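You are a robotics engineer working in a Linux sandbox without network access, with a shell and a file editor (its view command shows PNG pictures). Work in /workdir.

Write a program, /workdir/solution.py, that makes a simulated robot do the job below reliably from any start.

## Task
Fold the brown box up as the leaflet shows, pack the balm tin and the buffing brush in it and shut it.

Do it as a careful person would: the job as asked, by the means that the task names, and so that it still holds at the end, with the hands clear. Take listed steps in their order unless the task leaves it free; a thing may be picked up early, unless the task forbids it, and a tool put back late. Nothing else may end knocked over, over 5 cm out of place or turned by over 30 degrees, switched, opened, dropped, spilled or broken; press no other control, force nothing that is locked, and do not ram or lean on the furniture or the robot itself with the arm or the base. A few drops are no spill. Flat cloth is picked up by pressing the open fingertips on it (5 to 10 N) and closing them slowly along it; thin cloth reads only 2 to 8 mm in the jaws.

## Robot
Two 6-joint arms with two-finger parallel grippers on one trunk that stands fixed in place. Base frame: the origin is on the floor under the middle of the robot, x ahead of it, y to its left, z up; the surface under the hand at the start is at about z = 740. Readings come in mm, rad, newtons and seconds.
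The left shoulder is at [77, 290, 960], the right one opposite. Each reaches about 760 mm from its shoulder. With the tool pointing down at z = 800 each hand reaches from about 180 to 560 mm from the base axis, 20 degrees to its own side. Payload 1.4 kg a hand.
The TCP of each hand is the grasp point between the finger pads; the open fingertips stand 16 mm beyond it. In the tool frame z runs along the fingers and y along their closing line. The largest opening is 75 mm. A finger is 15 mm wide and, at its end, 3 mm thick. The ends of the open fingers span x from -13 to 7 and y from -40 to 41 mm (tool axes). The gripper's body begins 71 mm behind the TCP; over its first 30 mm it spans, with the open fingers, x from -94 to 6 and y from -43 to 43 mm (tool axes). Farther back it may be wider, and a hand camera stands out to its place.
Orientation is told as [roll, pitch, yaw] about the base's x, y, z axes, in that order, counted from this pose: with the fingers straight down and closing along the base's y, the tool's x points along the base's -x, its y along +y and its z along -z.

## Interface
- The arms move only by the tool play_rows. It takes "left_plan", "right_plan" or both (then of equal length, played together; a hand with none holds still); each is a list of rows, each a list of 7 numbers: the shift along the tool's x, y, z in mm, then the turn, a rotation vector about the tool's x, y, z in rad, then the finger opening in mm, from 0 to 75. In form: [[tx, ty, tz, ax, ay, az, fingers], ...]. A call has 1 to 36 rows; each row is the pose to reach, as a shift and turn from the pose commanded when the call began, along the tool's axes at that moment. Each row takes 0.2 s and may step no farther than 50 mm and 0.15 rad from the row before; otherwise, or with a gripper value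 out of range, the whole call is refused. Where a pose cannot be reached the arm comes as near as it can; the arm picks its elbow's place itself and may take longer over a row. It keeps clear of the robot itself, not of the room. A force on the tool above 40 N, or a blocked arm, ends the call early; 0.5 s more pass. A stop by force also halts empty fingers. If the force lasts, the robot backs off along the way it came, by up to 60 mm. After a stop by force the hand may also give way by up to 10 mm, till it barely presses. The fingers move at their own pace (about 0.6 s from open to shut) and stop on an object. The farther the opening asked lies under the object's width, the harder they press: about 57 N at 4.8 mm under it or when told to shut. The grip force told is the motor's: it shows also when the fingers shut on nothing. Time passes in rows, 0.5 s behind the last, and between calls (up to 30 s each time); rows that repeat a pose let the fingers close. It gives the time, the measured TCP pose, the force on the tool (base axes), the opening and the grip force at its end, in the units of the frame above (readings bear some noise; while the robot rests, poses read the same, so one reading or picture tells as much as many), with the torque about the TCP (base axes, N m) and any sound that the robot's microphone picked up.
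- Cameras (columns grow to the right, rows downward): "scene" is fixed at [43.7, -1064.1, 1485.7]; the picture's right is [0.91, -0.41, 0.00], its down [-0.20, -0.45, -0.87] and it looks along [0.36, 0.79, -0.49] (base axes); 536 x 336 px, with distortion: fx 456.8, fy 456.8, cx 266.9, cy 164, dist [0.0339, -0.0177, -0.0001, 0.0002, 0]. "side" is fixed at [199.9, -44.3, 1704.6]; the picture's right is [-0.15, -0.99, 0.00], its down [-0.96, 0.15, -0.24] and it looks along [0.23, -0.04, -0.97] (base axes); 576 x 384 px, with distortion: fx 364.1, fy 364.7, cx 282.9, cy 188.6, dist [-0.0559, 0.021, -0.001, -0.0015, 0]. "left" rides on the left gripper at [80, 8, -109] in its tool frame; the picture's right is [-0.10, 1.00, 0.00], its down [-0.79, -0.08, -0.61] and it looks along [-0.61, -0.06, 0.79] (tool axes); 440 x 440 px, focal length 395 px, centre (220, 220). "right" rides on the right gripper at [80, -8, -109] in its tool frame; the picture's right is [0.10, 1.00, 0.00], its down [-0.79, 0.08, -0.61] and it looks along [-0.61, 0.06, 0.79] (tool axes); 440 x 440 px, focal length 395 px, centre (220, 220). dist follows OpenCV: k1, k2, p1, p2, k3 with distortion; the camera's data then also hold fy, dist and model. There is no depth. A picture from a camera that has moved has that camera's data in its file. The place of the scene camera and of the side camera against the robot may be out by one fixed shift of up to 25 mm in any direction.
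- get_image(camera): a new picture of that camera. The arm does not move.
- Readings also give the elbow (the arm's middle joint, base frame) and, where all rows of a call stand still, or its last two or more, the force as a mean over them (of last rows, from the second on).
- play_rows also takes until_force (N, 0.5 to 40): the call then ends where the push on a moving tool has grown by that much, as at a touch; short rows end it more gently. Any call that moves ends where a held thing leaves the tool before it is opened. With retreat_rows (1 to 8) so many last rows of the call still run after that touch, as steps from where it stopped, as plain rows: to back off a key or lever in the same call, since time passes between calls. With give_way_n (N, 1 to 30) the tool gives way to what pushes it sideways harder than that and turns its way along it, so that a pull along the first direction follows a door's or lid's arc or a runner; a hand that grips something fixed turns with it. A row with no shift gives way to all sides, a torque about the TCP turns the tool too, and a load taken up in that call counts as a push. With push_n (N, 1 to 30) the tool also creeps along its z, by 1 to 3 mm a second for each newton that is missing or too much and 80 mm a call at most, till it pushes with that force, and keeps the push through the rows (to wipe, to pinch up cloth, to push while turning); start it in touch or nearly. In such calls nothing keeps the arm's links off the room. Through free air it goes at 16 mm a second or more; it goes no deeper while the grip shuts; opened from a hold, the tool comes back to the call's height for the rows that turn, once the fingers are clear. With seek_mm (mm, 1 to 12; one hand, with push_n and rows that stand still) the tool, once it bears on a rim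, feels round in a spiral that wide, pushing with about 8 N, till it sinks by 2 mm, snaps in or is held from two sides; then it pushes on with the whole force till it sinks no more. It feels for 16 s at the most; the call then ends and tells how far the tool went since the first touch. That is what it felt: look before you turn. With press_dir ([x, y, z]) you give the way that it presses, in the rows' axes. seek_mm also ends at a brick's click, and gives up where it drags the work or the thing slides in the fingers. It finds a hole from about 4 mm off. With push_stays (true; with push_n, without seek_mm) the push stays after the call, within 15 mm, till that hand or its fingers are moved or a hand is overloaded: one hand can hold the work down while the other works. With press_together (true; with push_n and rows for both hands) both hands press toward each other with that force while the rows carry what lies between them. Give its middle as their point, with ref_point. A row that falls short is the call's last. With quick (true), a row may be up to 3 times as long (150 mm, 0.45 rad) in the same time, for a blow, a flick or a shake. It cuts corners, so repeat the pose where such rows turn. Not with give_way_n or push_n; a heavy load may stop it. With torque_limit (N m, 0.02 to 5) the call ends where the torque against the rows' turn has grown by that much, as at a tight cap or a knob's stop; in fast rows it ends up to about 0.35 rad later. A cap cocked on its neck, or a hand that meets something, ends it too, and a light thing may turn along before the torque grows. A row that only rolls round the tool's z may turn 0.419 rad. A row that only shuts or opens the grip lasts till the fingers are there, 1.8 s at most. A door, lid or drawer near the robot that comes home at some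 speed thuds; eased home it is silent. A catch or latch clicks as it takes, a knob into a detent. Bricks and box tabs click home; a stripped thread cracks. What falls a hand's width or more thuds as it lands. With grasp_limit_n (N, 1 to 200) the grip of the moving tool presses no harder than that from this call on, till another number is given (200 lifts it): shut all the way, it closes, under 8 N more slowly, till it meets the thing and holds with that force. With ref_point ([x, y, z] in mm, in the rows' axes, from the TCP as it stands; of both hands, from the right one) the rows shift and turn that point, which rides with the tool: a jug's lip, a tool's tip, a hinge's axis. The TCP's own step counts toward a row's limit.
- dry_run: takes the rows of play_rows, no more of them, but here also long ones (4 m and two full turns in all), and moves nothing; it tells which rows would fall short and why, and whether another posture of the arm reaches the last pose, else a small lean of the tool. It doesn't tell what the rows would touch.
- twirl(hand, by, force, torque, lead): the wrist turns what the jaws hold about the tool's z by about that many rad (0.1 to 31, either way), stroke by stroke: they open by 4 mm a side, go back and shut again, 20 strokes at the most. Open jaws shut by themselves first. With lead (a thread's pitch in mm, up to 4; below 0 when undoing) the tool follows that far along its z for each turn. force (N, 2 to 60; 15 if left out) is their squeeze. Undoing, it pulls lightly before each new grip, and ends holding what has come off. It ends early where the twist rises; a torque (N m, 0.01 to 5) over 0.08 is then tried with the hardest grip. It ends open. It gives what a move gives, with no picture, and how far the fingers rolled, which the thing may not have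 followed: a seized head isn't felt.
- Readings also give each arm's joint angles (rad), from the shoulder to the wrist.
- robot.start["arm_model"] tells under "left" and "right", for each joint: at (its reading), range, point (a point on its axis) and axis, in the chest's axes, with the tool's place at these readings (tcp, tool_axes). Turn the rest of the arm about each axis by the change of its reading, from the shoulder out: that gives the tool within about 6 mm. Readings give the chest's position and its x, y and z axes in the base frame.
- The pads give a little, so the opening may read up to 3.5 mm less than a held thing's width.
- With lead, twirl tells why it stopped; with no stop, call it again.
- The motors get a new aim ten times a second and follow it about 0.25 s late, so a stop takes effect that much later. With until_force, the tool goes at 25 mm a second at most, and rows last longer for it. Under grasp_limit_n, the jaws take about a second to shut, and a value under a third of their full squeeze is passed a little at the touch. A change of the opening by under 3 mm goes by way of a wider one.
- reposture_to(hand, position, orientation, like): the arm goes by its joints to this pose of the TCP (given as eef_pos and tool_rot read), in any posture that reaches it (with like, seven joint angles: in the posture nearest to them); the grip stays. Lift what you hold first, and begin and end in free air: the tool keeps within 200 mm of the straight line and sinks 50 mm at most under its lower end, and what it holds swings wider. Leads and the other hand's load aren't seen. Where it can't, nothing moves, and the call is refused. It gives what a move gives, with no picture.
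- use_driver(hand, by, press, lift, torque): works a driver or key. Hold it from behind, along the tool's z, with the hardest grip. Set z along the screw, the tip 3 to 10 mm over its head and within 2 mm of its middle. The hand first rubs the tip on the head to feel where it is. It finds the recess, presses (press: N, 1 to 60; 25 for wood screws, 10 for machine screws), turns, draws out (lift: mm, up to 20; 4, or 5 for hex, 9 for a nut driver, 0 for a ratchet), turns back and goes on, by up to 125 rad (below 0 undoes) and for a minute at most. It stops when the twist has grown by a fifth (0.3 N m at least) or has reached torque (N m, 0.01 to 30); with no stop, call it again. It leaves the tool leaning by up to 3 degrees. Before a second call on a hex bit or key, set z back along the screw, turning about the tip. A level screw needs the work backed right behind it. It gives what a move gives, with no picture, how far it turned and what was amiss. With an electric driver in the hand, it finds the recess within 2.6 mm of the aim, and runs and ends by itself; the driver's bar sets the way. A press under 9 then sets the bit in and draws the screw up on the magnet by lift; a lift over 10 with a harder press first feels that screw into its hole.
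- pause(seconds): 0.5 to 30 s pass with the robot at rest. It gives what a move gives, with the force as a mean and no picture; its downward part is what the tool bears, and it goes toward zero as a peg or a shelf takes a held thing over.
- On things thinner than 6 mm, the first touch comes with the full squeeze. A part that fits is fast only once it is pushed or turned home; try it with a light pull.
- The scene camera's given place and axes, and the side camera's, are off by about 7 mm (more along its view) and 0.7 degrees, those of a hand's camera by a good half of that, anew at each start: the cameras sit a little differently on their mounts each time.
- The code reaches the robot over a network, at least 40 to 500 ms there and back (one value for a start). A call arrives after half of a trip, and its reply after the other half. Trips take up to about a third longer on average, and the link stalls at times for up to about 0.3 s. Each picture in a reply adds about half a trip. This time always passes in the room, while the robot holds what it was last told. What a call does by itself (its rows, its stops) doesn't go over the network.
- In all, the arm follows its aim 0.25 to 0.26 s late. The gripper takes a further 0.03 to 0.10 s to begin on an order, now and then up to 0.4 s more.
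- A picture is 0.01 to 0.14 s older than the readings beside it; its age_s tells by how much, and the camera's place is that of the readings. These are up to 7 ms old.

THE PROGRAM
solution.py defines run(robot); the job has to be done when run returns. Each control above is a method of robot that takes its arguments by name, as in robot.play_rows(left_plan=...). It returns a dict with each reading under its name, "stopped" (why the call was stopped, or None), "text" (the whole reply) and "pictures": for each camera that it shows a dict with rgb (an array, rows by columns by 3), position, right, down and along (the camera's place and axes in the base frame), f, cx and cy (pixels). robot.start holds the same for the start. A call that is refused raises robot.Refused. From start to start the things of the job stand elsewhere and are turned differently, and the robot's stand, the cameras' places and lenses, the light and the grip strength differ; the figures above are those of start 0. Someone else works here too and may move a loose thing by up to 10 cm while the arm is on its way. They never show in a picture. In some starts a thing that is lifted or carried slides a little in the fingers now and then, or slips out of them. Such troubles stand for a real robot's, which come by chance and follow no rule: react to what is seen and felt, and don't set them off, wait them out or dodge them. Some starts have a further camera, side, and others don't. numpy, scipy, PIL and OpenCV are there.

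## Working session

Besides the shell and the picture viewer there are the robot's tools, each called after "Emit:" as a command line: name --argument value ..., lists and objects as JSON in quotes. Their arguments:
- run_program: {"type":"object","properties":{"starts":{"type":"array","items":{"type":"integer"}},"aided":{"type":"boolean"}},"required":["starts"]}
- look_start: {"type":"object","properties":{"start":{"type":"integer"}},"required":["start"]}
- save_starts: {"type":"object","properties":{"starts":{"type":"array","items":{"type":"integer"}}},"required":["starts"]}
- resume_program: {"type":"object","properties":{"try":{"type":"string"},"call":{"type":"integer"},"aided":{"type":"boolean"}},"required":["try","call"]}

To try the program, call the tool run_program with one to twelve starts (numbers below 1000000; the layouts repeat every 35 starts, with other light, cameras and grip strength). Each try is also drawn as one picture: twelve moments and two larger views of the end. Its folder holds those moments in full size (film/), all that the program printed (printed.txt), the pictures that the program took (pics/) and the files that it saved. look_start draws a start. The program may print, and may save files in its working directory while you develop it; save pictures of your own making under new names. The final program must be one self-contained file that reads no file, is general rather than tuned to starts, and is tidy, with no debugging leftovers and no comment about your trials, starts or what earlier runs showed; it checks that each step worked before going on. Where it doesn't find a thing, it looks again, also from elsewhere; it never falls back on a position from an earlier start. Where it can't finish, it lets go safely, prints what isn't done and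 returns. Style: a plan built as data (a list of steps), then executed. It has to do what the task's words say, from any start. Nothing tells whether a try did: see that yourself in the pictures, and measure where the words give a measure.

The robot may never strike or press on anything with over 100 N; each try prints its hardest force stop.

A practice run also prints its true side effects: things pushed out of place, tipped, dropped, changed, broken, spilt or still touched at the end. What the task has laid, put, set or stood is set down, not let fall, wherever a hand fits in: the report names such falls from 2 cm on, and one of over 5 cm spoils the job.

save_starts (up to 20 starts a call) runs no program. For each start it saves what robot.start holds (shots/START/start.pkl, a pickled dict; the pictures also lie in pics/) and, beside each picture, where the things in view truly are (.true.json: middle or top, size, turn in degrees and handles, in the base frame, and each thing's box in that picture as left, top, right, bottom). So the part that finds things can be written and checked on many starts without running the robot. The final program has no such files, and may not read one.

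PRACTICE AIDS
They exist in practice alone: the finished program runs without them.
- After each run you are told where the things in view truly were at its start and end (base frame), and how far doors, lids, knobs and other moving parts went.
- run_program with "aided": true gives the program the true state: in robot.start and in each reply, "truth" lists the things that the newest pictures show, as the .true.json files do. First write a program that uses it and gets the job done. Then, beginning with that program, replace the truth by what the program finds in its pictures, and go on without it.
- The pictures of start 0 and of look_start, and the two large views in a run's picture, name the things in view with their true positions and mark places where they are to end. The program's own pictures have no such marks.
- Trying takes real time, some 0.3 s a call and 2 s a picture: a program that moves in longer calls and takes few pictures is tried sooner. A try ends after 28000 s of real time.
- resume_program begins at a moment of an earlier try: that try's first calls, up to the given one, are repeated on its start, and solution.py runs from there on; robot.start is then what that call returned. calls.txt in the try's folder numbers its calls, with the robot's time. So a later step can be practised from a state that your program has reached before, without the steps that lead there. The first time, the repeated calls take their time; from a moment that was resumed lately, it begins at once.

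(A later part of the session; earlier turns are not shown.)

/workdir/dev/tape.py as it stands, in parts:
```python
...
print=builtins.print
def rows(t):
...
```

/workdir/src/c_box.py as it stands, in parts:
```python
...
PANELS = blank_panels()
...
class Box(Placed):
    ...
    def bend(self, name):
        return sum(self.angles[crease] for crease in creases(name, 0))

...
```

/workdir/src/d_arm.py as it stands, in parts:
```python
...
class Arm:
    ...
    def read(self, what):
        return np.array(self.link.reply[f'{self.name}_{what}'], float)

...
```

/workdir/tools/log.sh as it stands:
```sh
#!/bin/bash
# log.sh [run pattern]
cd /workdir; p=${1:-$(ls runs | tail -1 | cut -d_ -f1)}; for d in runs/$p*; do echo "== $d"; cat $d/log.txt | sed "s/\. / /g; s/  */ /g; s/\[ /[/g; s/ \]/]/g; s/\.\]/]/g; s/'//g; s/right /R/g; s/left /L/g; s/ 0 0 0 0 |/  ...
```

Emit:
run_program --starts '[0,3,5,12]' --aided true

```text
start 0: the program ran to its end; ended at 352 s after 152 calls; force stops 1, the hardest at 40 N; side effects: none; picture: runs/077_start0/film.png
truly, at the start (base frame, mm): brown box middle [440.0, -101.0, 741.0], turned -148.0 degrees; balm tin middle [366.0, 123.0, 752.0], turned 37.0 degrees; brown box inside top [441.0, -103.0, 743.0], turned -148.0 degrees; buffing brush middle [637.0, 54.0, 754.0], turned 19.0 degrees; brown box right side middle [344.0, -161.0, 741.0], turned to 0.0 degrees (shut 90.0, open 0.0); brown box right front ear middle [294.0, -81.0, 741.0], turned to -0.0 degrees (shut 90.0, open 0.0); brown box inner wall middle [364.0, 19.0, 741.0], turned to 0.0 degrees (shut 90.0, open 0.0); brown box wall top middle [377.0, -1.0, 741.0], turned to -0.0 degrees (shut 90.0, open 0.0); brown box right back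 ear middle [394.0, -240.0, 741.0], turned to 0.0 degrees (shut 90.0, open 0.0); brown box front wall middle [391.0, -22.0, 741.0], turned to -0.0 degrees (shut 90.0, open 0.0); brown box left front ear middle [485.0, 39.0, 741.0], turned to -0.0 degrees (shut 90.0, open 0.0); brown box back wall middle [490.0, -180.0, 741.0], turned to -0.0 degrees (shut 90.0, open 0.0); brown box right lid wing middle [450.0, -312.0, 741.0], turned to 0.0 degrees (shut 90.0, open 0.0); brown box lid middle [536.0, -255.0, 741.0], turned to 0.0 degrees (shut 90.0, open 0.0); brown box left side middle [536.0, -41.0, 741.0], turned to 0.0 degrees (shut 90.0, open 0.0); brown box left back ear middle [585.0, -120.0, 741.0], turned to 0.0 degrees (shut 90.0, open 0.0)
truly, at the end (base frame, mm): brown box middle [437.0, -69.0, 742.0], turned -148.0 degrees; balm tin middle [366.0, 123.0, 752.0], turned 37.0 degrees; brown box inside top [438.0, -70.0, 743.0], turned -148.0 degrees; buffing brush middle [637.0, 54.0, 754.0], turned 19.0 degrees; brown box left front ear middle [483.0, 72.0, 746.0], turned to 0.2 degrees (shut 90.0, open 0.0); brown box left side middle [533.0, -9.0, 746.0], turned to 11.4 degrees (shut 90.0, open 0.0); brown box wall top middle [375.0, 32.0, 742.0], turned to -0.0 degrees (shut 90.0, open 0.0); brown box inner wall middle [362.0, 53.0, 742.0], turned to -0.0 degrees (shut 90.0, open 0.0); brown box front wall middle [388.0, 11.0, 742.0], turned to 0.1 degrees (shut 90.0, open 0.0); brown box left back ear middle [581.0, -88.0, 746.0], turned to 0.3 degrees (shut 90.0, open 0.0); brown box right front ear middle [292.0, -46.0, 749.0], turned to -0.1 degrees (shut 90.0, open 0.0); brown box back wall middle [486.0, -148.0, 742.0], turned to 0.0 degrees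 (shut 90.0, open 0.0); brown box right side middle [342.0, -127.0, 749.0], turned to 21.5 degrees (shut 90.0, open 0.0); brown box left lid wing middle [621.0, -171.0, 742.0], turned to 0.1 degrees (shut 90.0, open 0.0); brown box right back ear middle [391.0, -206.0, 749.0], turned to 0.0 degrees (shut 90.0, open 0.0); brown box lid middle [532.0, -223.0, 742.0], turned to -0.0 degrees (shut 90.0, open 0.0)
truly, parts that move: brown box right side turns from 90 (shut) to 0 (open) degrees: 0 at the start, 0 to 43.9 on the way, 21.5 at the end; brown box right front ear turns from 90 (shut) to 0 (open) degrees: -0 at the start, -0.1 to -0 on the way, -0.1 at the end; brown box inner wall turns from 90 (shut) to 0 (open) degrees: 0 at the start, 0 to 0 on the way, -0 at the end; brown box wall top turns from 90 (shut) to 0 (open) degrees: -0 at the start, -0 to -0 on the way, -0 at the end; brown box right back ear turns from 90 (shut) to 0 (open) degrees: 0 at the start, 0 to 0.1 on the way, 0 at the end; brown box front wall turns from 90 (shut) to 0 (open) degrees: -0 at the start, -0 to 0.3 on the way, 0.1 at the end; brown box left front ear turns from 90 (shut) to 0 (open) degrees: -0 at the start, -0 to 0.2 on the way, 0.2 at the end; brown box back wall turns from 90 (shut) to 0 (open) degrees: -0 at the start, -0 to 0.2 on the way, 0 at the end
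ERR

start 3: the program ran to its end; ended at 1179 s after 411 calls; force stops 0; side effects: none; picture: runs/077_start3/film.png
truly, at the start (base frame, mm): brown box middle [431.0, -93.0, 741.0], turned 144.0 degrees; balm tin middle [441.0, 124.0, 752.0], turned -102.0 degrees; brown box inside top [430.0, -94.0, 743.0], turned 144.0 degrees; buffing brush middle [564.0, 168.0, 754.0], turned -71.0 degrees; brown box right back ear middle [285.0, -100.0, 741.0], turned to 0.0 degrees (shut 90.0, open 0.0); brown box back wall middle [375.0, -168.0, 741.0], turned to -0.0 degrees (shut 90.0, open 0.0); brown box right side middle [339.0, -26.0, 741.0], turned to 0.0 degrees (shut 90.0, open 0.0); brown box right lid wing middle [238.0, -180.0, 741.0], turned to 0.0 degrees (shut 90.0, open 0.0); brown box lid middle [323.0, -239.0, 741.0], turned to -0.0 degrees (shut 90.0, open 0.0); brown box left back ear middle [467.0, -234.0, 741.0], turned to 0.0 degrees (shut 90.0, open 0.0); brown box right front ear middle [396.0, 51.0, 741.0], turned to -0.0 degrees (shut 90.0, open 0.0); brown box lid flap middle [274.0, -306.0, 741.0], turned to 0.0 degrees (shut 90.0, open 0.0); brown box front wall middle [486.0, -18.0, 741.0], turned to -0.0 degrees (shut 90.0, open 0.0); brown box left lid wing middle [405.0, -302.0, 741.0], turned to 0.0 degrees (shut 90.0, open 0.0); brown box left side middle [522.0, -160.0, 741.0], turned to 0.0 degrees (shut 90.0, open 0.0); brown box wall top middle [501.0, 3.0, 741.0], turned to -0.0 degrees (shut 90.0, open 0.0)
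truly, at the end (base frame, mm): brown box middle [354.0, -108.0, 741.0], turned 35.0 degrees; balm tin middle [437.0, 156.0, 752.0], turned -109.0 degrees; brown box inside top [353.0, -106.0, 743.0], turned 35.0 degrees; buffing brush middle [564.0, 168.0, 754.0], turned -71.0 degrees; brown box left side middle [278.0, -161.0, 763.0], turned to 88.1 degrees (shut 90.0, open 0.0); brown box left front ear middle [341.0, -202.0, 764.0], turned to 87.2 degrees (shut 90.0, open 0.0); brown box inner wall middle [400.0, -173.0, 790.0], turned to 80.4 degrees (shut 90.0, open 0.0); brown box wall top middle [411.0, -188.0, 779.0], turned to 24.4 degrees (shut 90.0, open 0.0); brown box left back ear middle [260.0, -92.0, 764.0], turned to 92.5 degrees (shut 90.0, open 0.0); brown box front wall middle [403.0, -177.0, 759.0], turned to 51.9 degrees (shut 90.0, open 0.0); brown box right front ear middle [447.0, -127.0, 764.0], turned to 86.7 degrees (shut 90.0, open 0.0); brown box back wall middle [300.0, -31.0, 741.0], turned to 0.0 degrees (shut 90.0, open 0.0); brown box right side middle [429.0, -54.0, 763.0], turned to 88.0 degrees (shut 90.0, open 0.0); brown box right back ear middle [371.0, -14.0, 764.0], turned to 93.2 degrees (shut 90.0, open 0.0); brown box left lid wing middle [164.0, -17.0, 742.0], turned to 0.2 degrees (shut 90.0, open 0.0); brown box lid middle [249.0, 41.0, 742.0], turned to -0.0 degrees (shut 90.0, open 0.0)
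truly, parts that move: brown box right back ear turns from 90 (shut) to 0 (open) degrees: 0 at the start, -27.8 to 158.7 on the way, 93.2 at the end; brown box back wall turns from 90 (shut) to 0 (open) degrees: -0 at the start, -1.1 to 0.7 on the way, 0 at the end; brown box right side turns from 90 (shut) to 0 (open) degrees: 0 at the start, 0 to 148.1 on the way, 88 at the end; brown box right lid wing turns from 90 (shut) to 0 (open) degrees: 0 at the start, 0 to 0.3 on the way, 0.2 at the end; brown box lid turns from 90 (shut) to 0 (open) degrees: -0 at the start, -0.4 to 0.8 on the way, -0 at the end; brown box left back ear turns from 90 (shut) to 0 (open) degrees: 0 at the start, -27.8 to 157.5 on the way, 92.5 at the end; brown box right front ear turns from 90 (shut) to 0 (open) degrees: -0 at the start, -27.8 to 146.3 on the way, 86.7 at the end; brown box lid flap turns from 90 (shut) to 0 (open) degrees: 0 at the start, 0 to 0.3 on the way, 0.3 at the end
ERR

start 5: the program ran to its end; ended at 949 s after 404 calls; force stops 1, the hardest at 46 N; side effects: none; picture: runs/077_start5/film.png
truly, at the start (base frame, mm): brown box middle [420.0, -127.0, 741.0], turned -150.0 degrees; balm tin middle [437.0, 128.0, 752.0], turned 175.0 degrees; brown box inside top [421.0, -129.0, 743.0], turned -150.0 degrees; buffing brush middle [557.0, 97.0, 754.0], turned -133.0 degrees; brown box right front ear middle [275.0, -102.0, 741.0], turned to -0.0 degrees (shut 90.0, open 0.0); brown box right side middle [323.0, -185.0, 741.0], turned to 0.0 degrees (shut 90.0, open 0.0); brown box front wall middle [373.0, -47.0, 741.0], turned to -0.0 degrees (shut 90.0, open 0.0); brown box wall top middle [360.0, -25.0, 741.0], turned to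 -0.0 degrees (shut 90.0, open 0.0); brown box inner wall middle [348.0, -4.0, 741.0], turned to 0.0 degrees (shut 90.0, open 0.0); brown box right back ear middle [370.0, -264.0, 741.0], turned to 0.0 degrees (shut 90.0, open 0.0); brown box back wall middle [468.0, -208.0, 741.0], turned to -0.0 degrees (shut 90.0, open 0.0); brown box left front ear middle [469.0, 12.0, 741.0], turned to -0.0 degrees (shut 90.0, open 0.0); brown box left side middle [518.0, -70.0, 741.0], turned to 0.0 degrees (shut 90.0, open 0.0); brown box right lid wing middle [425.0, -338.0, 741.0], turned to 0.0 degrees (shut 90.0, open 0.0); brown box left back ear middle [565.0, -150.0, 741.0], turned to 0.0 degrees (shut 90.0, open 0.0); brown box lid middle [512.0, -283.0, 741.0], turned to 0.0 degrees (shut 90.0, open 0.0)
truly, at the end (base frame, mm): brown box middle [335.0, -251.0, 741.0], turned 17.0 degrees; balm tin middle [437.0, 128.0, 752.0], turned 175.0 degrees; brown box inside top [334.0, -250.0, 743.0], turned 17.0 degrees; buffing brush middle [557.0, 97.0, 754.0], turned -133.0 degrees; brown box left side middle [247.0, -279.0, 763.0], turned to 87.9 degrees (shut 90.0, open 0.0); brown box left back ear middle [250.0, -208.0, 764.0], turned to 93.0 degrees (shut 90.0, open 0.0); brown box left front ear middle [293.0, -338.0, 764.0], turned to 86.4 degrees (shut 90.0, open 0.0); brown box inner wall middle [361.0, -334.0, 792.0], turned to 81.1 degrees (shut 90.0, open 0.0); brown box wall top middle [365.0, -349.0, 777.0], turned to 13.3 degrees (shut 90.0, open 0.0); brown box front wall middle [360.0, -334.0, 758.0], turned to 48.2 degrees (shut 90.0, open 0.0); brown box back wall middle [307.0, -163.0, 745.0], turned to 8.8 degrees (shut 90.0, open 0.0); brown box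 right back ear middle [379.0, -166.0, 764.0], turned to 89.5 degrees (shut 90.0, open 0.0); brown box right front ear middle [418.0, -299.0, 764.0], turned to 86.8 degrees (shut 90.0, open 0.0); brown box right side middle [423.0, -224.0, 763.0], turned to 87.8 degrees (shut 90.0, open 0.0); brown box left lid wing middle [182.0, -108.0, 758.0], turned to 0.3 degrees (shut 90.0, open 0.0); brown box lid middle [281.0, -80.0, 758.0], turned to -0.3 degrees (shut 90.0, open 0.0)
truly, parts that move: brown box right front ear turns from 90 (shut) to 0 (open) degrees: -0 at the start, -27.8 to 146.5 on the way, 86.8 at the end; brown box right side turns from 90 (shut) to 0 (open) degrees: 0 at the start, 0 to 148.2 on the way, 87.8 at the end; brown box front wall turns from 90 (shut) to 0 (open) degrees: -0 at the start, -0.3 to 89.9 on the way, 48.2 at the end; brown box wall top turns from 90 (shut) to 0 (open) degrees: -0 at the start, -3.3 to 98.2 on the way, 13.3 at the end; brown box inner wall turns from 90 (shut) to 0 (open) degrees: 0 at the start, -1.1 to 142.5 on the way, 81.1 at the end; brown box right back ear turns from 90 (shut) to 0 (open) degrees: 0 at the start, -28 to 151.8 on the way, 89.5 at the end; brown box back wall turns from 90 (shut) to 0 (open) degrees: -0 at the start, -2.4 to 30 on the way, 8.8 at the end; brown box left front ear turns from 90 (shut) to 0 (open) degrees: -0 at the start, -28.1 to 145.9 on the way, 86.4 at the end
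ERR

start 12: the program ran to its end; ended at 1560 s after 681 calls; force stops 2, the hardest at 45 N; side effects: none; picture: runs/077_start12/film.png
truly, at the start (base frame, mm): brown box middle [533.0, -150.0, 741.0], turned 125.0 degrees; balm tin middle [343.0, 113.0, 752.0], turned -76.0 degrees; brown box inside top [531.0, -151.0, 743.0], turned 125.0 degrees; buffing brush middle [496.0, 96.0, 754.0], turned -119.0 degrees; brown box right lid wing middle [323.0, -171.0, 741.0], turned to 0.0 degrees (shut 90.0, open 0.0); brown box lid middle [384.0, -254.0, 741.0], turned to 0.0 degrees (shut 90.0, open 0.0); brown box lid flap middle [315.0, -302.0, 741.0], turned to 0.0 degrees (shut 90.0, open 0.0); brown box right back ear middle [392.0, -111.0, 741.0], turned to 0.0 degrees (shut 90.0, open 0.0); brown box back wall middle [456.0, -204.0, 741.0], turned to -0.0 degrees (shut 90.0, open 0.0); brown box left lid wing middle [441.0, -340.0, 741.0], turned to 0.0 degrees (shut 90.0, open 0.0); brown box left back ear middle [521.0, -296.0, 741.0], turned to 0.0 degrees (shut 90.0, open 0.0); brown box right side middle [468.0, -57.0, 741.0], turned to 0.0 degrees (shut 90.0, open 0.0); brown box left side middle [597.0, -243.0, 741.0], turned to 0.0 degrees (shut 90.0, open 0.0); brown box front wall middle [609.0, -97.0, 741.0], turned to -0.0 degrees (shut 90.0, open 0.0); brown box right front ear middle [546.0, -3.0, 741.0], turned to -0.0 degrees (shut 90.0, open 0.0); brown box wall top middle [630.0, -83.0, 741.0], turned to -0.0 degrees (shut 90.0, open 0.0)
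truly, at the end (base frame, mm): brown box middle [441.0, 135.0, 741.0], turned 175.0 degrees; balm tin middle [407.0, 156.0, 755.0], turned 129.0 degrees; brown box inside top [441.0, 134.0, 743.0], turned 175.0 degrees; buffing brush middle [485.0, 135.0, 757.0], turned 86.0 degrees; brown box right lid wing middle [344.0, 30.0, 829.0], turned to 84.7 degrees (shut 90.0, open 0.0); brown box lid flap middle [431.0, 3.0, 899.0], turned to 59.8 degrees (shut 90.0, open 0.0); brown box lid middle [431.0, 8.0, 823.0], turned to 52.7 degrees (shut 90.0, open 0.0); brown box right back ear middle [368.0, 72.0, 763.0], turned to 87.5 degrees (shut 90.0, open 0.0); brown box right side middle [350.0, 143.0, 763.0], turned to 88.6 degrees (shut 90.0, open 0.0); brown box back wall middle [434.0, 44.0, 750.0], turned to 22.8 degrees (shut 90.0, open 0.0); brown box right front ear middle [382.0, 209.0, 764.0], turned to 89.5 degrees (shut 90.0, open 0.0); brown box left lid wing middle [520.0, 15.0, 829.0], turned to 85.4 degrees (shut 90.0, open 0.0); brown box wall top middle [447.0, 204.0, 785.0], turned to 79.1 degrees (shut 90.0, open 0.0); brown box left back ear middle [504.0, 64.0, 763.0], turned to 95.0 degrees (shut 90.0, open 0.0); brown box inner wall middle [447.0, 200.0, 765.0], turned to 99.7 degrees (shut 90.0, open 0.0); brown box front wall middle [447.0, 207.0, 763.0], turned to 89.4 degrees (shut 90.0, open 0.0)
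truly, parts that move: brown box right lid wing turns from 90 (shut) to 0 (open) degrees: 0 at the start, 0 to 148.2 on the way, 84.7 at the end; brown box lid turns from 90 (shut) to 0 (open) degrees: 0 at the start, -0.4 to 94.2 on the way, 52.7 at the end; brown box lid flap turns from 90 (shut) to 0 (open) degrees: 0 at the start, -53.9 to 115.8 on the way, 59.8 at the end; brown box right back ear turns from 90 (shut) to 0 (open) degrees: 0 at the start, -12.3 to 147.6 on the way, 87.5 at the end; brown box back wall turns from 90 (shut) to 0 (open) degrees: -0 at the start, -2.6 to 91.5 on the way, 22.8 at the end; brown box left lid wing turns from 90 (shut) to 0 (open) degrees: 0 at the start, 0 to 150.6 on the way, 85.4 at the end; brown box left back ear turns from 90 (shut) to 0 (open) degrees: 0 at the start, -27.8 to 159.7 on the way, 95 at the end; brown box right side turns from 90 (shut) to 0 (open) degrees: 0 at the start, 0 to 141.9 on the way, 88.6 at the end
ERR
```

```bash
cd /workdir; tools/log.sh
```

```text
== runs/077_start0
survey off [-0.53 3.12 0.44] calls 55;lift Rside L 0.9/0.7;W lift the Rside off the table: the Larm stopped (row 21 at 40 N; #1 c68 [442 -96] -148 10 0 | | 
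lift Rside L 1.0/0.6; #3 c82 [444 -95] -151 20 1 | 0 0 0 1 | 0 0 0 | 0 0 | 1 0 0 
lift Lside L 0.9/0.6; #5 c96 [437 -97] -150 18 6 | 0 0 0 1 | 0 0 0 | 0 0 | 2 0 1 
lift Lside L 1.0/0.7; #7 c110 [438 -89] -149 17 6 | 0 0 -1 0 | 0 0 0 | 0 0 | 2 0 2 
lift Lside L 1.0/0.7; #9 c124 [435 -82] -149 17 10 | | 0 0 0 | 0 0 | 2 0 2 
lift Lside L 1.0/0.7; #11 c138 [438 -79] -149 16 8 | 0 0 -1 0 | 0 0 0 | 0 0 | 2 1 1 ! rs-5
lift Lside L 0.9/0.6; #13 c152 [436 -66] -148 17 11 | 0 0 -1 0 | 0 0 0 | 0 0 | 2 0 1 ! rs-5
Trouble(it did not manage to lift the Lside off the table) [(run, 2443), (main, 2450), (complete, 1972)] [];end t 351.5 cpu 30;
== runs/077_start12
survey off [-1.07 1.56 0.07] calls 55;lift Rside R 1.0/0.9; #1 c69 [526 -156] 126 16 0 | | 0 0 0 | 0 1 | 0 0 0 
lift Lside R 1.0/0.8; #3 c83 [522 -159] 126 16 6 | | 0 0 0 | 0 1 | 0 0 1 
lift Lside R 1.0/0.8; #5 c97 [502 -151] 126 17 20 | | 0 0 0 | 0 1 | 0 0 1 
fold Rside R 1.0/0.8; #7 c111 [501 -136] 128 93 19 | -13 0 -13 0 | 0 0 0 | 0 1 | 0 0 1 ! rs+9 rfe-12 rbe-12
fold Lside R 0.7/0.1; #9 c125 [531 -150] 127 89 88 | -13 -13 -13 -12 | 0 0 0 | 0 1 | 0 0 1 ! rs+5 rfe-12 rbe-12
slide RRside to [381 -275] -3 goal [381 -275] -3 cost 1037 of 1805; #11 c137 [387 -274] -2 86 88 | -12 -13 -13 -13 | 0 0 0 | 0 0 | 0 0 1 ! rbe-12
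fold Rfront ear R 1.0/1.0; #13 c157 [388 -273] -2 85 88 | 83 -13 -12 -12 | 1 0 0 | 0 0 | 1 1 0 ! rbe-11
fold Lfront ear R 1.0/1.0; glance #14 d[-1 -3]-0; #15 c177 [388 -272] -2 85 88 | 83 91 -12 -13 | ! rbe-11
fold Lback ear R 1.0/0.9; #17 c197 [386 -269] -1 85 89 | 83 91 -12 96 | 0 0 0 | 0 0 | 1 0 0 ! rbe-11
slide RLside to [386 -319] 9 goal [386 -319] 9 cost 560 of 1870; #19 c216 [385 -320] 8 86 88 | 83 91 -6 96 | 1 0 0 | x3 ! rbe-5
fold Rback ear R 1.0/1.0; #21 c237 [386 -321] 7 86 88 | 83 91 88 96 | 1 0 0 | 
lift inner wall R 1.0/1.0; glance #22 d[-1 -3]+0; #23 c251 [387 -316] 8 85 88 | 83 91 88 96 | 0 11 0 | 0 0 | 1 0 0 !d[0 -3]+1
lift inner wall R 1.0/1.0; glance #24 d[0 -3]+1; #25 c265 [384 -291] 8 85 88 | 83 91 88 96 | 0 11 0 | 0 0 | 1 0 0 ! lfe+5
lift inner wall R 1.0/1.0; glance #26 d[-1 -3]+0; #27 c279 [383 -268] 7 85 88 | 84 91 88 96 | 1 11 2 | 0 0 | 1 0 0 ! lfe+5 tin [-3 10]
lift inner wall R 1.0/1.0; #29 c293 [381 -252] 7 85 88 | 84 91 88 96 | 1 11 7 | ! lfe+5 wt-8 iw+7
roll front wall over R 1.0/0.8; #31 c318 [376 -251] 5 88 88 | 84 91 88 96 | 89 78 101 | ck2 !d[0 -3]+0 rfe-6
lift Rwing R 0.9/0.9; #33 c332 [376 -249] 6 88 88 | 84 91 88 96 | 89 78 101 | 1 0 | 11 0 0 ck2 ! rfe-6
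lift Rwing R 1.0/0.9; #35 c346 [367 -259] 12 89 88 | 84 91 88 96 | 90 78 101 | 0 0 | 20 0 0 ck2 ! rfe-6
slide RLside to [317 -284] -78 goal [317 -284] -78 cost 757 of 2982; #37 c358 [320 -283] -78 89 89 | 85 91 88 96 | 90 78 101 | 1 0 | 20 0 0 ck2 ! rfe-5
lift Lwing R 1.0/0.9; #39 c372 [318 -279] -77 89 89 | 86 91 88 96 | 90 78 101 | 0 0 | 20 16 0 ck2 !d[3 0]+1
fold Lwing R 1.0/0.8; glance #40 d[3 -1]+1; #41 c386 [323 -267] -76 90 89 | 86 91 88 96 | 90 78 101 | 0 0 | 19 90 0 ck2 
fold Rwing R 1.0/0.8; #43 c400 [327 -271] -76 89 89 | 86 91 88 96 | 90 78 101 | 0 0 | 88 90 0 ck2 !d[3 -1]+0
slide RLside to [352 -221] -146 goal [352 -221] -146 cost 704 of 3265; #45 c412 [356 -223] -145 89 90 | 86 91 88 96 | 88 78 101 | 0 0 | 88 90 0 ck2 
lift flap R 1.0/0.9; glance #46 d[3 0]+0; #47 c426 [355 -218] -145 89 90 | 86 91 88 96 | 88 78 101 | 0 0 | 88 90 20 ck2 !d[2 2]-0
slide RLside to [355 -43] -165 goal [355 -43] -165 cost 696 of 3025; #49 c438 [361 -45] -164 89 90 | 86 91 88 96 | 88 78 101 | 0 0 | 88 90 20 ck2 
fold flap R 1.0/0.8; #51 c452 [369 -41] -165 89 90 | 86 91 88 96 | 88 78 101 | 0 0 | 88 90 66 ck2 
raise lid and back wall R 0.9/0.8; #53 c472 [382 -35] -170 89 91 | 86 91 88 96 | 89 78 101 | 29 2 | 87 89 66 ck2 
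pack tin L 1.0/1.0; #54 c487 [381 -36] -170 89 91 | 86 91 88 96 | 89 78 101 | 29 2 | 87 90 66 ck2 
pack brush L 1.0/0.8; #55 c501 [381 -35] -170 89 90 | 86 91 88 96 | 89 78 101 | 29 1 | 88 90 66 ck2 
slide LRside to [431 65] 170 goal [431 65] 170 cost 637 of 6779; #57 c513 [425 68] 172 89 90 | 86 91 88 95 | 90 78 101 | 28 1 | 88 90 65 ck2 
shut lid R 0.9/0.8; #60 c559 [433 101] 173 89 91 | 90 91 88 89 | 90 78 101 | 39 32 | 88 89 66 ck2 x2 ! lbe+7 lw+5 f+19 FIXED
shut lid R 1.0/0.9; #63 c602 [436 110] 173 89 91 | 90 90 88 89 | 89 79 100 | 60 60 | 88 89 -3 ck2 ! f+93 FIXED
shut lid R 1.0/0.7; glance #64 d[2 -1]+0; #66 c645 [437 110] 173 89 90 | 90 90 88 89 | 89 79 100 | 10 39 | 88 89 55 ck2 !d[3 1]+0 f+35 FIXED
shut lid R 1.0/0.9;W shut the lid: the Rarm stopped (row 32 at 42 N; #68 c663 [438 122] 175 89 89 | 90 90 88 89 | 89 79 100 | 23 53 | 88 88 55 ck2 ! lbe-6
shut lid R 1.0/0.7;W shut the lid: the Rarm stopped (row 25 at 45 N; #70 c681 [439 134] 175 89 89 | 90 90 88 89 | 89 79 100 | 27 49 | 88 89 55 ck2 !d[1 3]+0 lbe-6 f-5 brush [-2 -9]
Trouble(it did not manage to shut the lid) [(run, 2443), (main, 2450), (complete, 1972)] [];end t 1559.3 cpu 135;
== runs/077_start3
survey off [-0.69 -0.34 -0.19] calls 55;lift Rside R 1.0/1.0; #1 c69 [414 -86] 145 14 0 | | 
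lift Rside R 1.0/1.0; #3 c83 [418 -93] 145 22 0 | | 
lift Lside R 1.0/1.0; #5 c97 [411 -89] 145 22 13 | 0 1 | 0 0 | 0 0 1 
lift Lside R 1.0/1.0; #7 c111 [390 -79] 146 21 22 | 0 1 | 0 0 | 0 0 1 
fold Lside R 0.9/0.3; #9 c125 [423 -86] 145 21 88 | 0 -12 0 -13 | 1 0 0 | 0 0 | 0 0 1 
fold Rside R 1.0/0.5; #11 c139 [410 -53] 148 88 88 | -12 -13 -12 -13 | 1 0 0 | 0 0 | 0 0 1 
fold Rfront ear L 1.0/1.0; #13 c160 [412 -54] 147 89 88 | 86 -12 -12 -13 | 1 0 0 | 0 0 | 0 0 1 
fold Rback ear L 0.9/0.7; #15 c181 [411 -55] 147 89 88 | 86 -12 96 -12 | 1 0 0 | 0 0 | 0 0 1 
slide RLside to [436 -205] 37 goal [436 -205] 37 cost 868 of 3373; #17 c193 [437 -203] 39 89 88 | 86 -12 96 -12 | 1 0 0 | 0 0 | 0 0 1 
fold Lfront ear R 1.0/1.0; #19 c213 [437 -202] 39 89 88 | 86 87 96 -12 | 1 0 0 | 
fold Lback ear R 1.0/0.9; #21 c233 [435 -198] 39 89 88 | 86 87 96 97 | 1 0 0 | 0 0 | 1 0 0 
lift inner wall R 1.0/1.0; #23 c247 [431 -195] 38 89 88 | 86 87 95 97 | 0 11 0 | 0 0 | 1 0 0 ! wt+6
lift inner wall R 1.0/1.0; #25 c261 [421 -185] 37 89 88 | 86 87 95 97 | 0 11 1 | 
lift inner wall R 1.0/1.0; #27 c275 [406 -162] 36 89 88 | 86 87 95 97 | 0 11 1 | 
lift inner wall R 1.0/1.0;W lift the inner wall off the table: a place is out of the Rarms reach.; #29 c287 [407 -166] 36 89 88 | 86 87 95 97 | 0 11 0 | ! lbe+5
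lift inner wall R 1.0/0.9; #31 c301 [386 -145] 35 89 88 | 86 87 95 97 | 0 11 5 | ! lbe+5
roll front wall over R 1.0/0.6; #33 c323 [383 -134] 35 90 88 | 86 87 94 97 | 48 62 31 | ! lbe+5 wt+6
roll front wall over R 1.0/0.6; glance #34 d[-1 -1]+2; #35 c345 [368 -134] 35 88 88 | 87 87 93 93 | 51 24 80 | ! lbe+5 wt-16 iw+15 FIXED
roll front wall over R 1.0/0.7; glance #36 d[-1 -1]+1; #37 c367 [363 -125] 35 88 88 | 87 87 93 92 | 52 24 80 | ! wt-16 iw+15 FIXED
roll front wall over R 1.0/0.7; glance #38 d[-2 -1]+1; #39 c389 [359 -116] 36 88 88 | 87 87 93 92 | 52 24 80 | ! wt+17 iw-17 FIXED
roll front wall over R 1.0/0.7; glance #40 d[-3 -3]+0; #41 c411 [353 -108] 35 88 88 | 87 87 93 92 | 52 24 80 | ! wt+13 iw-12 FIXED
Trouble(it did not manage to roll the front wall over) [(run, 2443), (main, 2450), (complete, 1972)] [];end t 1176.8 cpu 78;
== runs/077_start5
survey off [-1.28 -1.79 0.47] calls 55;lift Rside L 1.0/0.8; #1 c69 [419 -114] -152 19 0 | 0 0 1 1 | 
lift Lside L 1.0/0.7; #3 c83 [418 -101] -151 20 3 | | 0 0 0 | 0 0 | 0 1 0 
lift Lside L 0.9/0.7; #5 c97 [398 -105] -147 20 19 | | 0 0 0 | 0 0 | 0 1 0 
slide RRside to [323 -255] -87 goal [323 -255] -87 cost 1009 of 1302; #7 c114 [316 -232] -89 48 20 | 0 0 -1 1 | 0 0 0 | 1 0 | 0 0 0 x2 
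fold Lside R 1.0/0.7; glance #8 d[3 -2]-1;W fold the Lside: the Rarm stopped (row 12 at 46 N; #9 c126 [313 -256] -86 48 51 | 0 0 -1 1 | 
fold Lside R 0.9/0.9; #11 c140 [319 -255] -85 48 88 | 0 -13 -1 -13 | !d[1 -3]-0
fold Rside R 1.0/0.9; #13 c154 [318 -261] -85 88 88 | -13 -13 -13 -13 | 
slide RLside to [393 -261] -5 goal [393 -261] -5 cost 814 of 1519; #15 c166 [397 -264] -6 88 87 | -13 -13 -13 -13 | 1 0 0 | !d[-2 -2]-1
fold Rfront ear R 1.0/1.0; glance #16 d[0 -3]-1; #17 c186 [398 -264] -6 88 87 | 88 -13 -13 -13 | 1 0 0 | 
fold Lfront ear R 1.0/1.0; #19 c206 [397 -263] -6 88 88 | 88 91 -13 -13 | 1 0 0 | 
fold Lback ear R 1.0/0.9; #21 c226 [400 -261] -4 87 88 | 88 91 -12 94 | 1 0 0 | 0 0 | 0 0 1 
slide RLside to [425 -286] 16 goal [425 -286] 16 cost 568 of 1656; #23 c238 [428 -291] 16 87 87 | 88 91 -12 94 | 1 0 0 | !d[-3 -2]-1
fold Rback ear R 1.0/1.0; #25 c258 [429 -288] 16 87 87 | 87 91 89 94 | 1 0 0 | 
lift inner wall R 1.0/1.0; glance #26 d[-2 -2]-1; #27 c272 [429 -285] 16 87 87 | 87 91 90 94 | 1 11 0 | ! lfe+5
lift inner wall R 1.0/1.0; glance #28 d[-3 -1]-1; #29 c286 [426 -265] 15 88 86 | 87 91 90 94 | 1 11 6 | ! lfe+5 wt-7 iw+6
roll front wall over R 0.7/0.3; #31 c310 [418 -243] 14 88 88 | 86 86 89 93 | 50 56 33 | ! lfe+5 fw-9 wt+16 iw+69 FIXED
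roll front wall over R 0.9/0.6; #33 c333 [408 -248] 14 88 88 | 87 86 89 93 | 51 14 75 | 6 0 | 1 0 0 ! wt-14 iw+19 FIXED
roll front wall over R 1.0/0.7; #35 c356 [392 -252] 15 88 88 | 87 86 89 93 | 45 16 81 | 9 0 | 1 0 1 ! fw-11 wt+50 iw+20 FIXED
roll front wall over R 1.0/0.7; #37 c379 [366 -252] 16 88 88 | 87 86 89 93 | 49 13 81 | 9 0 | 1 0 1 ! wt-12 iw+13 FIXED
roll front wall over R 1.0/0.7; #39 c404 [332 -254] 17 89 88 | 87 86 89 93 | 47 7 88 | 8 0 | 1 0 1 ! wt-6 iw+7
Trouble(it did not manage to roll the front wall over) [(run, 2443), (main, 2450), (complete, 1972)] [];end t 948.4 cpu 93;
```

```bash
cd /workdir && export OMP_NUM_THREADS=1 OPENBLAS_NUM_THREADS=1; python3 dev/tape.py 077_start0 56 124 rs ls | grep -v ' rise \| land ' ; python3 dev/tape.py 077_start3 56 111 rs ls| grep -v ' rise \| land '
```

```text
61 L grip 102,-4,0 F-3,-4,26 g74 lag-1,17,15 a0,0   
62 L grip 106,-4,-1 F1,-6,25 g55 lag4,18,15 a0,0   
63 L run 96,-4,6 F-1,-1,3 g0 lag14,7,6 a14,0  STOP 
While about to lift the right side off the table: the left arm stopped (row 21  at 40 N
64 L grip 103,-5,13 F1,-4,6 g25 lag7,-1,7 a14,0   
lift right side L 1.0/0.6
74 L grip 103,-2,0 F-1,-10,28 g75 lag0,25,20 a14,0   
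75 L grip 104,-2,0 F2,-9,26 g56 lag5,27,20 a14,0 box2,1,0   
76 L run 108,-2,10 F3,3,18 g39 lag16,15,12 a44,0 box-8,5,-3   
77 L wait 108,-3,10 F4,3,18 g39  a44,0   
78 L run 121,-3,20 F3,2,14 g74 lag8,-1,0 a22,0   
lift left side L 0.9/0.6
88 L grip -98,-4,-1 F1,-8,27 g75 lag-5,20,20 a22,0   
89 L grip -97,-4,-1 F0,-8,24 g64 lag-7,22,21 a22,0 box-4,2,0   
90 L run -80,2,7 F1,4,14 g21 lag-7,24,13 a22,6   
91 L wait -83,-4,1 F2,0,14 g0  a22,6   
92 L run -106,-5,23 F-1,-2,16 g74 lag-20,-1,12 a22,6   
lift left side L 1.0/0.7
102 L grip -101,-3,-1 F4,-7,26 g75 lag-6,22,20 a22,6   
103 L grip -100,-2,0 F-1,-5,21 g58 lag-10,24,21 a22,6 box-4,0,-1   
104 L run -84,-3,2 F2,0,13 g0 lag-13,17,9 a22,6 box-3,-2,0   
105 L wait -85,-4,1 F2,1,13 g0  a22,6   
106 L run -109,-5,23 F-2,-4,18 g74 lag-20,-1,12 a22,6   
lift left side L 1.0/0.7
116 L grip -101,-7,-3 F6,-9,28 g74 lag-5,18,18 a22,6   
117 L grip -102,-4,-1 F0,-7,25 g53 lag-11,22,20 a22,7 box-4,-1,0   
118 L run -81,5,5 F2,3,13 g10 lag-7,24,12 a22,10 box-2,-1,0   
119 L wait -83,1,2 F3,1,13 g0  a22,10 box-1,-2,0   
120 L run -106,0,24 F2,-5,19 g74 lag-19,-2,12 a22,10   
61 R grip 107,5,-3 F0,-4,24 g75 lag0,1,4 a0,0   
62 R grip 101,3,-2 F2,0,24 g66 lag-1,-1,5 a0,0 box5,0,0   
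63 R run 87,4,7 F-7,-2,26 g36 lag12,3,0 a14,0 box4,0,0   
64 R wait 70,1,0 F-5,1,15 g0  a14,0 box15,2,1   
65 R run 96,2,22 F0,-3,20 g74 lag22,1,12 a14,0   
lift right side R 1.0/1.0
75 R grip 102,4,-2 F-4,-3,21 g74 lag-3,1,5 a14,0   
76 R grip 103,4,-2 F4,0,22 g58 lag1,0,5 a14,0 box3,0,0   
77 R run 107,5,8 F-1,-3,24 g43 lag21,5,4 a47,0 box-3,1,0   
78 R wait 110,5,8 F-1,-2,24 g39  a44,0   
79 R run 123,4,18 F0,-3,21 g74 lag8,-1,0 a22,0   
lift left side R 1.0/1.0
89 R grip -103,23,-4 F-4,-4,23 g75 lag-4,0,6 a22,0   
90 R grip -100,23,-4 F-1,0,23 g65 lag-4,0,6 a22,0 box-2,0,0   
91 R run -91,24,9 F3,0,18 g32 lag-14,0,5 a22,15   
92 R wait -80,25,1 F1,-2,9 g0  a22,15 box-6,-1,0   
93 R run -105,23,23 F-3,0,12 g74 lag-20,-1,12 a22,15   
lift left side R 1.0/1.0
103 R grip -100,20,-4 F-3,-2,22 g74 lag-3,-3,6 a22,15   
104 R grip -98,19,-3 F0,-2,23 g67 lag-3,-3,7 a22,15   
105 R run -99,19,10 F-1,-2,19 g49 lag-15,-5,8 a22,50 box3,1,0   
106 R wait -108,17,9 F-2,1,14 g38  a22,40 box7,0,0   
107 R run -122,20,18 F-3,0,9 g74 lag-7,1,-1 a22,24 box4,0,1   
```

```bash
cd /workdir && export OMP_NUM_THREADS=1 OPENBLAS_NUM_THREADS=1; python3 dev/tape.py 077_start3 302 342 fw wt iw | grep -v ' land '; python3 dev/tape.py 077_start5 290 310 fw wt iw| grep -v ' land '
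```

```text
306 L grip -3,43,1 F0,2,16 g0 lag-5,-29,19 a0,12,4   
309 R run -15,-169,19 F1,0,2 g0 lag-1,6,5 a0,12,4   
310 R get_to -11,-174,7 F-3,6,2 g0 lag3,0,1 a0,12,4   
311 R get_to -16,-173,3 F4,-6,-1 g0 lag2,3,-1 a0,12,4   
312 R run -15,-100,53 F0,-7,0 g64  a71,30,13   
313 R run -11,-63,22 F-1,-3,0 g18 lag5,5,-2 a90,98,57   
314 R grip -11,-64,22 F-1,-2,0 g18 lag5,5,-2 a90,98,58   
315 R grip -15,-63,19 F-3,-1,27 g18 lag0,6,-4 a90,95,62   
316 R grip -15,-63,18 F-3,-1,27 g18 lag0,6,-4 a89,95,63   
317 R grip -29,-60,8 F1,1,3 g30 lag-14,9,-15 a88,94,56   
318 R rise -35,-61,83 F0,-1,-3 g30 lag-5,0,-6 a51,56,35   
319 L rise 1,58,15 F0,0,-2 g0 lag3,28,-37 a50,56,34 box2,12,0   
roll front wall over R 1.0/0.6
328 L grip 3,43,1 F0,3,17 g0 lag6,-29,18 a50,56,34   

331 R run 7,-171,17 F-4,5,2 g0 lag1,3,3 a50,56,34   
332 R get_to 7,-172,5 F1,-2,0 g0 lag1,2,0 a50,56,34   
333 R get_to 9,-175,5 F-4,7,2 g0 lag4,1,-1 a50,56,34   
334 R run 0,-97,49 F3,-5,-2 g64  a50,56,34   
335 R run -1,-59,22 F2,-1,2 g35 lag-1,9,-2 a83,-1,127   
336 R grip -1,-60,22 F2,0,0 g35 lag-1,8,-2 a84,-1,128   
337 R grip -4,-59,14 F0,5,15 g31 lag-5,9,-7 a89,-4,136   
338 R grip -3,-59,13 F3,5,9 g30 lag-4,9,-9 a89,-2,137   
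339 R grip -9,-62,5 F5,0,2 g30 lag-19,4,-18 a87,36,112 box-8,-3,1   
340 R rise -16,-62,77 F0,0,-3 g29 lag-9,0,-9 a51,24,80   
341 L rise 10,63,19 F1,-1,-2 g0 lag-3,31,-33 a51,24,80 box-3,11,-1   
292 L grip -2,45,-1 F-1,2,17 g0 lag12,-33,29 a0,18,0 box2,-4,0   
295 R run -18,-168,17 F-4,7,2 g0 lag0,5,3 a0,18,0   
296 R get_to -17,-173,8 F-3,4,3 g0 lag1,1,3 a0,18,0   
297 R get_to -17,-175,5 F-4,6,2 g0 lag2,0,3 a0,18,0   
298 R run -17,-99,54 F2,-7,-1 g64  a68,39,8   
299 R run -14,-64,24 F3,-2,-1 g18 lag2,4,0 a90,98,57   
300 R grip -14,-64,24 F3,-3,-2 g18 lag2,3,0 a90,98,58   
301 R grip -19,-65,19 F-2,1,26 g18 lag-2,3,-4 a89,97,60   
302 R grip -18,-64,20 F-3,0,25 g18 lag-1,3,-3 a89,97,60   
303 R grip -33,-61,10 F1,2,4 g30 lag-16,7,-14 a88,96,54   
304 R rise -39,-63,82 F0,0,-3 g30 lag-7,-3,-8 a51,56,33   
305 L rise -4,53,8 F2,-1,-1 g0 lag-8,24,-44 a50,56,33 box-7,16,-1   
```

```bash
cd /workdir && export OMP_NUM_THREADS=1 OPENBLAS_NUM_THREADS=1; cat > dev/lifts.py <<'E'
import sys; A=sys.argv[1:]; exec(open('/workdir/dev/tape.py').read().split("if __name__")[0])
for t in A:
    S=rows(t); T=S['tape']
    for i,e in enumerate(T):
        if e['a'].get('grasp_limit_n',200)<100 and 'push_n' in e['a'] and T[i-1]['a'].get('grasp_limit_n',200)>100:
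            title=[l for l in S['log'][:e['log']] if l.startswith('lift')][-1]; name=[n for n in PANELS if n in title][0]; P=PANELS[name]; h=e['hand']; o=f'{t[-2:]} {e["n"]} {title[5:12]}{h[0]}'
            tip,R=T[i-1][h][:2]; o+=f' p{np.degrees(np.arcsin(R[:,2]@P.along)):.0f} dz{np.degrees(np.arccos(-(T[i-1][h][1]@e["a"]["press_dir"])[2])):.0f}'
            for x in T[i-1:i+5]:
                if x['who'][0] in('rise','swing'): break
                tip,R,F,g,q=x[h]; y=R[:,1]*np.sign(R[:,1]@P.outward); a=x['B'].bend(name)
                o+=f' | a{a:.0f}' if g>70 and x['n']>e['n'] else f' | r{np.degrees(np.arcsin(y[2])):.1f} g{g:.0f} in{-(tip-y*g/2-P.hinge)@P.outward:.0f} F{F@P.outward:.0f},{F[2]:.0f} a{a:.0f}' if x['k']!='pause' else f' a{a:.0f}'
            print(o)
E
python3 dev/lifts.py 077_start0 077_start3 077_start5 077_start12
```

```text
t0 62 right sl p-25 dz43 | r-2.6 g74 in27 F-3,26 a0 | r-2.4 g55 in13 F1,25 a0 | r38.3 g0 in-4 F-1,3 a14 | r40.8 g25 in-2 F1,6 a14
t0 75 right sl p-40 dz39 | r-1.7 g75 in26 F-1,28 a14 | r-2.1 g56 in16 F2,26 a14 | r30.0 g39 in1 F3,18 a44 a44 | a22
t0 89 left sil p39 dz36 | r-2.2 g75 in31 F-1,27 a0 | r-2.4 g64 in27 F0,24 a0 | r31.8 g21 in20 F-1,14 a6 a6 | a6
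t0 103 left sil p40 dz36 | r-2.3 g75 in28 F-4,26 a6 | r-2.6 g58 in21 F1,21 a6 | r33.2 g0 in7 F-2,13 a6 a6 | a6
t0 117 left sil p39 dz38 | r-2.8 g74 in28 F-6,28 a6 | r-2.8 g53 in16 F0,25 a7 | r34.8 g10 in15 F-2,13 a10 a10 | a10
t0 131 left sil p40 dz36 | r-2.3 g75 in31 F-3,25 a10 | r-2.4 g64 in26 F0,23 a10 | r27.5 g21 in18 F-2,14 a11 a11 | a11
t0 145 left sil p40 dz37 | r-2.3 g74 in27 F-5,28 a11 | r-2.6 g56 in19 F-1,25 a11 | r33.5 g9 in12 F-2,13 a11 a11 | a11
t3 62 right sr p-1 dz28 | r-2.0 g75 in22 F0,24 a0 | r-2.1 g66 in24 F2,24 a0 | r31.3 g36 in20 F-7,26 a14 a14 | a14
t3 76 right sr p-1 dz29 | r-2.4 g74 in26 F-4,21 a14 | r-2.4 g58 in18 F4,22 a14 | r27.5 g43 in3 F-1,24 a47 a44 | a22
t3 90 left sir p0 dz27 | r-2.5 g75 in26 F4,23 a0 | r-2.7 g65 in24 F1,23 a0 | r33.5 g32 in14 F-3,18 a15 a15 | a15
t3 104 left sir p-0 dz28 | r-2.4 g74 in29 F3,22 a15 | r-2.6 g67 in27 F-0,23 a15 | r24.7 g49 in14 F1,19 a50 a40 | a24
t3 240 inner wr p-0 dz28 | r-2.6 g75 in32 F2,25 a0 | r-2.7 g71 in30 F1,24 a0 | r35.6 g26 in22 F-4,17 a3 a3 | a3
t3 254 inner wr p0 dz29 | r-2.4 g75 in31 F2,24 a3 | r-2.4 g72 in30 F2,23 a3 | r32.7 g48 in12 F0,14 a26 a11 | a11
t3 268 inner wr p1 dz27 | r-2.4 g75 in32 F1,24 a11 | r-2.5 g70 in30 F1,24 a11 | r32.1 g43 in7 F2,15 a45 a45 | a13
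t3 282 inner wr p2 dz25 | r-2.5 g74 in33 F-3,25 a2 | r-0.8 g3 in-14 F2,23 a3 | r-1.1 g28 in6 F-1,6 a3
t3 294 inner wr p-12 dz50 | r-2.3 g74 in31 F1,24 a10 | r-2.2 g66 in28 F2,24 a10 | r36.0 g41 in7 F3,17 a50 a50 | a16
t5 62 right sl p-26 dz45 | r-2.0 g75 in26 F0,24 a0 | r-2.0 g68 in26 F1,25 a0 | r32.4 g35 in11 F0,17 a22 a22 | a22
t5 76 left sil p39 dz36 | r-2.0 g74 in28 F-3,27 a0 | r-2.2 g60 in20 F2,25 a0 | r34.9 g1 in19 F-3,12 a6 a6 | a6
t5 90 left sil p26 dz41 | r-2.6 g75 in27 F-3,26 a6 | r-2.3 g58 in19 F2,22 a6 | r38.4 g38 in5 F4,15 a46 a47 | a22
t5 265 inner wr p1 dz12 | r-2.2 g74 in27 F-0,25 a0 | r-2.3 g67 in27 F1,24 a0 | r40.0 g39 in15 F-5,20 a11 a11 | a11
t5 279 inner wr p1 dz10 | r-2.6 g74 in30 F-4,25 a10 | r-2.4 g69 in30 F0,24 a11 | r33.0 g52 in18 F1,16 a58 a48 | a18
12 62 right sr p12 dz41 | r-2.3 g75 in28 F-3,24 a0 | r-2.2 g61 in20 F2,24 a0 | r35.6 g23 in10 F-2,18 a17 a17 | a17
12 76 left sir p-25 dz41 | r-2.2 g74 in27 F-1,24 a0 | r-2.2 g61 in21 F2,23 a0 | r34.2 g18 in19 F-6,18 a7 a7 | a7
12 90 left sir p-25 dz41 | r-2.0 g75 in27 F-1,23 a7 | r-2.2 g60 in20 F-0,23 a7 | r34.1 g38 in3 F1,17 a43 a43 | a20
12 244 inner wr p0 dz20 | r-2.1 g75 in28 F-0,24 a0 | r-2.2 g70 in27 F1,23 a0 | r37.5 g32 in17 F-5,20 a8 a8 | a8
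12 258 inner wr p1 dz19 | r-2.3 g75 in28 F-4,25 a8 | r-2.4 g67 in24 F1,24 a8 | r34.8 g43 in4 F2,18 a46 a46 | a12
12 272 inner wr p1 dz17 | r-2.0 g75 in27 F-2,25 a12 | r-2.1 g70 in28 F1,24 a12 | r33.3 g46 in9 F0,18 a53 a50 | a15
12 286 inner wr p1 dz15 | r-2.2 g75 in28 F0,24 a15 | r-2.3 g68 in26 F2,24 a15 | r31.7 g46 in9 F3,17 a54 a50 | a20
12 325 right wr p1 dz26 | r-2.5 g75 in38 F2,25 a0 | r-2.5 g67 in35 F0,25 a0 | r24.0 g34 in34 F-6,21 a11 a11 | a11
12 339 right wr p-12 dz33 | r-3.2 g74 in41 F-2,25 a9 | r-2.5 g65 in33 F4,24 a10 | r22.2 g44 in16 F1,13 a42 a28 | a22
12 365 left wir p-0 dz9 | r-2.3 g74 in35 F-3,24 a1 | r-2.7 g64 in32 F2,24 a0 | r26.6 g35 in28 F-5,24 a16 a16 | a16
12 419 flap R r p1 dz24 | r-2.3 g74 in34 F3,25 a0 | r-2.3 g69 in34 F0,24 a0 | r25.9 g42 in25 F-1,17 a22 a22 | a22
```

```bash
cd /workdir && export OMP_NUM_THREADS=1 OPENBLAS_NUM_THREADS=1; python3 dev/tape.py 077_start5 98 140 rs ls; python3 dev/tape.py 077_start3 112 139 rs ls;  python3 dev/tape.py 077_start12 98 111 rs rfe rbe
```

```text
102 R close_ 128,-1,34 F1,0,3 g31 lag-1,0,0 a22,22   
103 R close_ 114,-1,14 F2,0,2 g31 lag-1,0,0 a22,22   
104 R grip 115,-2,24 F2,1,8 g2 lag-11,-2,11 a51,22 box-11,-1,0   
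105 R bend 99,-1,31 F0,0,12 g2 lag-21,0,10 a83,22 box-5,1,0   
106 R slide 97,-1,31 F-4,-3,9 g2 lag-16,-8,9 a84,22 box155,62,58   
107 R grip 114,6,22 F0,0,1 g30 lag-3,2,-1 a46,22 box-3,1,1   
108 R let_go 114,9,65 F0,1,-2 g30 lag-2,5,-6 a46,22   
fold left side R 1.0/0.7
118 R close_ -122,-4,31 F-4,3,-3 g31 lag5,-4,-1 a46,22   
119 R close_ -117,2,13 F-3,1,0 g31 lag0,2,1 a46,19 box4,1,0   
120 R grip -114,2,24 F-2,2,8 g3 lag11,1,12 a46,50 box8,1,1   
121 R bend -85,2,32 F2,-2,11 g2 lag1,-6,17 a46,102 box-5,-8,-1  STOP 
While about to fold the left side: the right arm stopped (row 12  at 46 N
122 R grip -104,4,33 F0,0,0 g27 lag0,1,1 a45,54 box18,2,2   
123 R rise -102,4,95 F1,1,-2 g27 lag1,0,-8 a45,54   
fold left side R 0.9/0.9
130 R close_ -118,-5,46 F-4,3,-2 g26 lag6,-5,3 a45,54   
131 R close_ -110,2,24 F-2,1,-1 g26 lag-1,2,0 a45,54   
132 R grip -110,2,24 F-3,1,0 g2 lag0,3,-1 a45,50 box2,1,0   
133 R bend -69,0,19 F0,1,8 g4 lag-1,7,3 a45,142 box1,5,0   
134 R wait -67,0,17 F1,0,3 g2  a45,148   
135 R bend -91,2,32 F0,-3,1 g2 lag-6,8,1 a45,92 box-9,3,2 tilt1  
136 R grip -90,1,31 F0,-1,2 g30 lag-1,7,0 a45,88 box4,-1,-1   
137 R let_go -90,1,69 F-1,1,-3 g30 lag-1,7,-2 a45,88   
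115 R close_ -127,-22,36 F-2,-1,1 g31 lag2,-3,1 a22,24   
116 R close_ -116,-19,15 F-5,-3,-2 g31 lag0,0,0 a22,24   
117 R grip -111,-18,25 F-3,1,6 g2 lag7,-2,10 a22,52 box1,-4,0   
118 R bend -66,-16,20 F1,-1,8 g3 lag2,-11,9 a22,141 box-21,-13,-2   
119 R wait -65,-16,17 F1,1,6 g2  a22,148 box-2,2,-2   
120 R bend -88,-19,34 F2,2,4 g2 lag-17,-12,13 a22,94 box-12,-1,3 tilt2  
121 R grip -79,-9,25 F0,0,2 g30 lag-6,-1,4 a22,88 box2,1,0   
122 R let_go -79,-9,70 F1,0,-2 g30 lag-4,-2,-1 a22,88   
fold right side R 1.0/0.5
129 R close_ 129,-15,33 F-1,4,1 g30 lag0,1,-1 a22,88   
130 R close_ 115,-17,16 F0,1,2 g30 lag-1,-2,2 a22,88   
131 R grip 118,-19,26 F4,2,10 g2 lag-11,-5,12 a46,88 box-10,4,-3   
132 R bend 65,-19,23 F0,0,9 g3 lag-3,-13,12 a141,88 box32,-18,7   
133 R wait 62,-19,20 F-1,-1,5 g2  a148,88 box4,3,1   
134 R bend 85,-17,35 F2,4,21 g2 lag20,-17,15 a96,87 box16,-10,-1   
135 R grip 76,-8,26 F2,3,1 g30 lag3,-7,5 a91,87 box-9,3,-1   
136 R let_go 78,-4,71 F0,-1,-3 g30 lag1,-5,0 a88,87 box-2,0,-1   
101 R close_ 136,20,30 F1,0,2 g27 lag0,0,-1 a17,0,0   
102 R close_ 121,21,20 F0,1,2 g27 lag-2,-1,3 a16,0,0 box-6,1,-1   
103 R grip 125,20,21 F-1,4,2 g2 lag-2,-1,3 a29,0,0 box-5,0,0   
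104 R bend 61,19,26 F2,1,6 g2 lag-5,-11,10 a139,-4,-4 box13,-11,2   
105 R wait 59,20,25 F1,1,4 g2  a142,-12,-12 box3,3,0   
106 R bend 86,19,40 F2,4,19 g2 lag9,-3,9 a94,-1,-1 box13,2,2   
107 R grip 79,23,34 F0,0,2 g30 lag0,-1,3 a86,-1,-1 box-3,0,-1   
108 R let_go 81,20,70 F0,0,-3 g30 lag0,-4,-1 a84,-1,-1   
```

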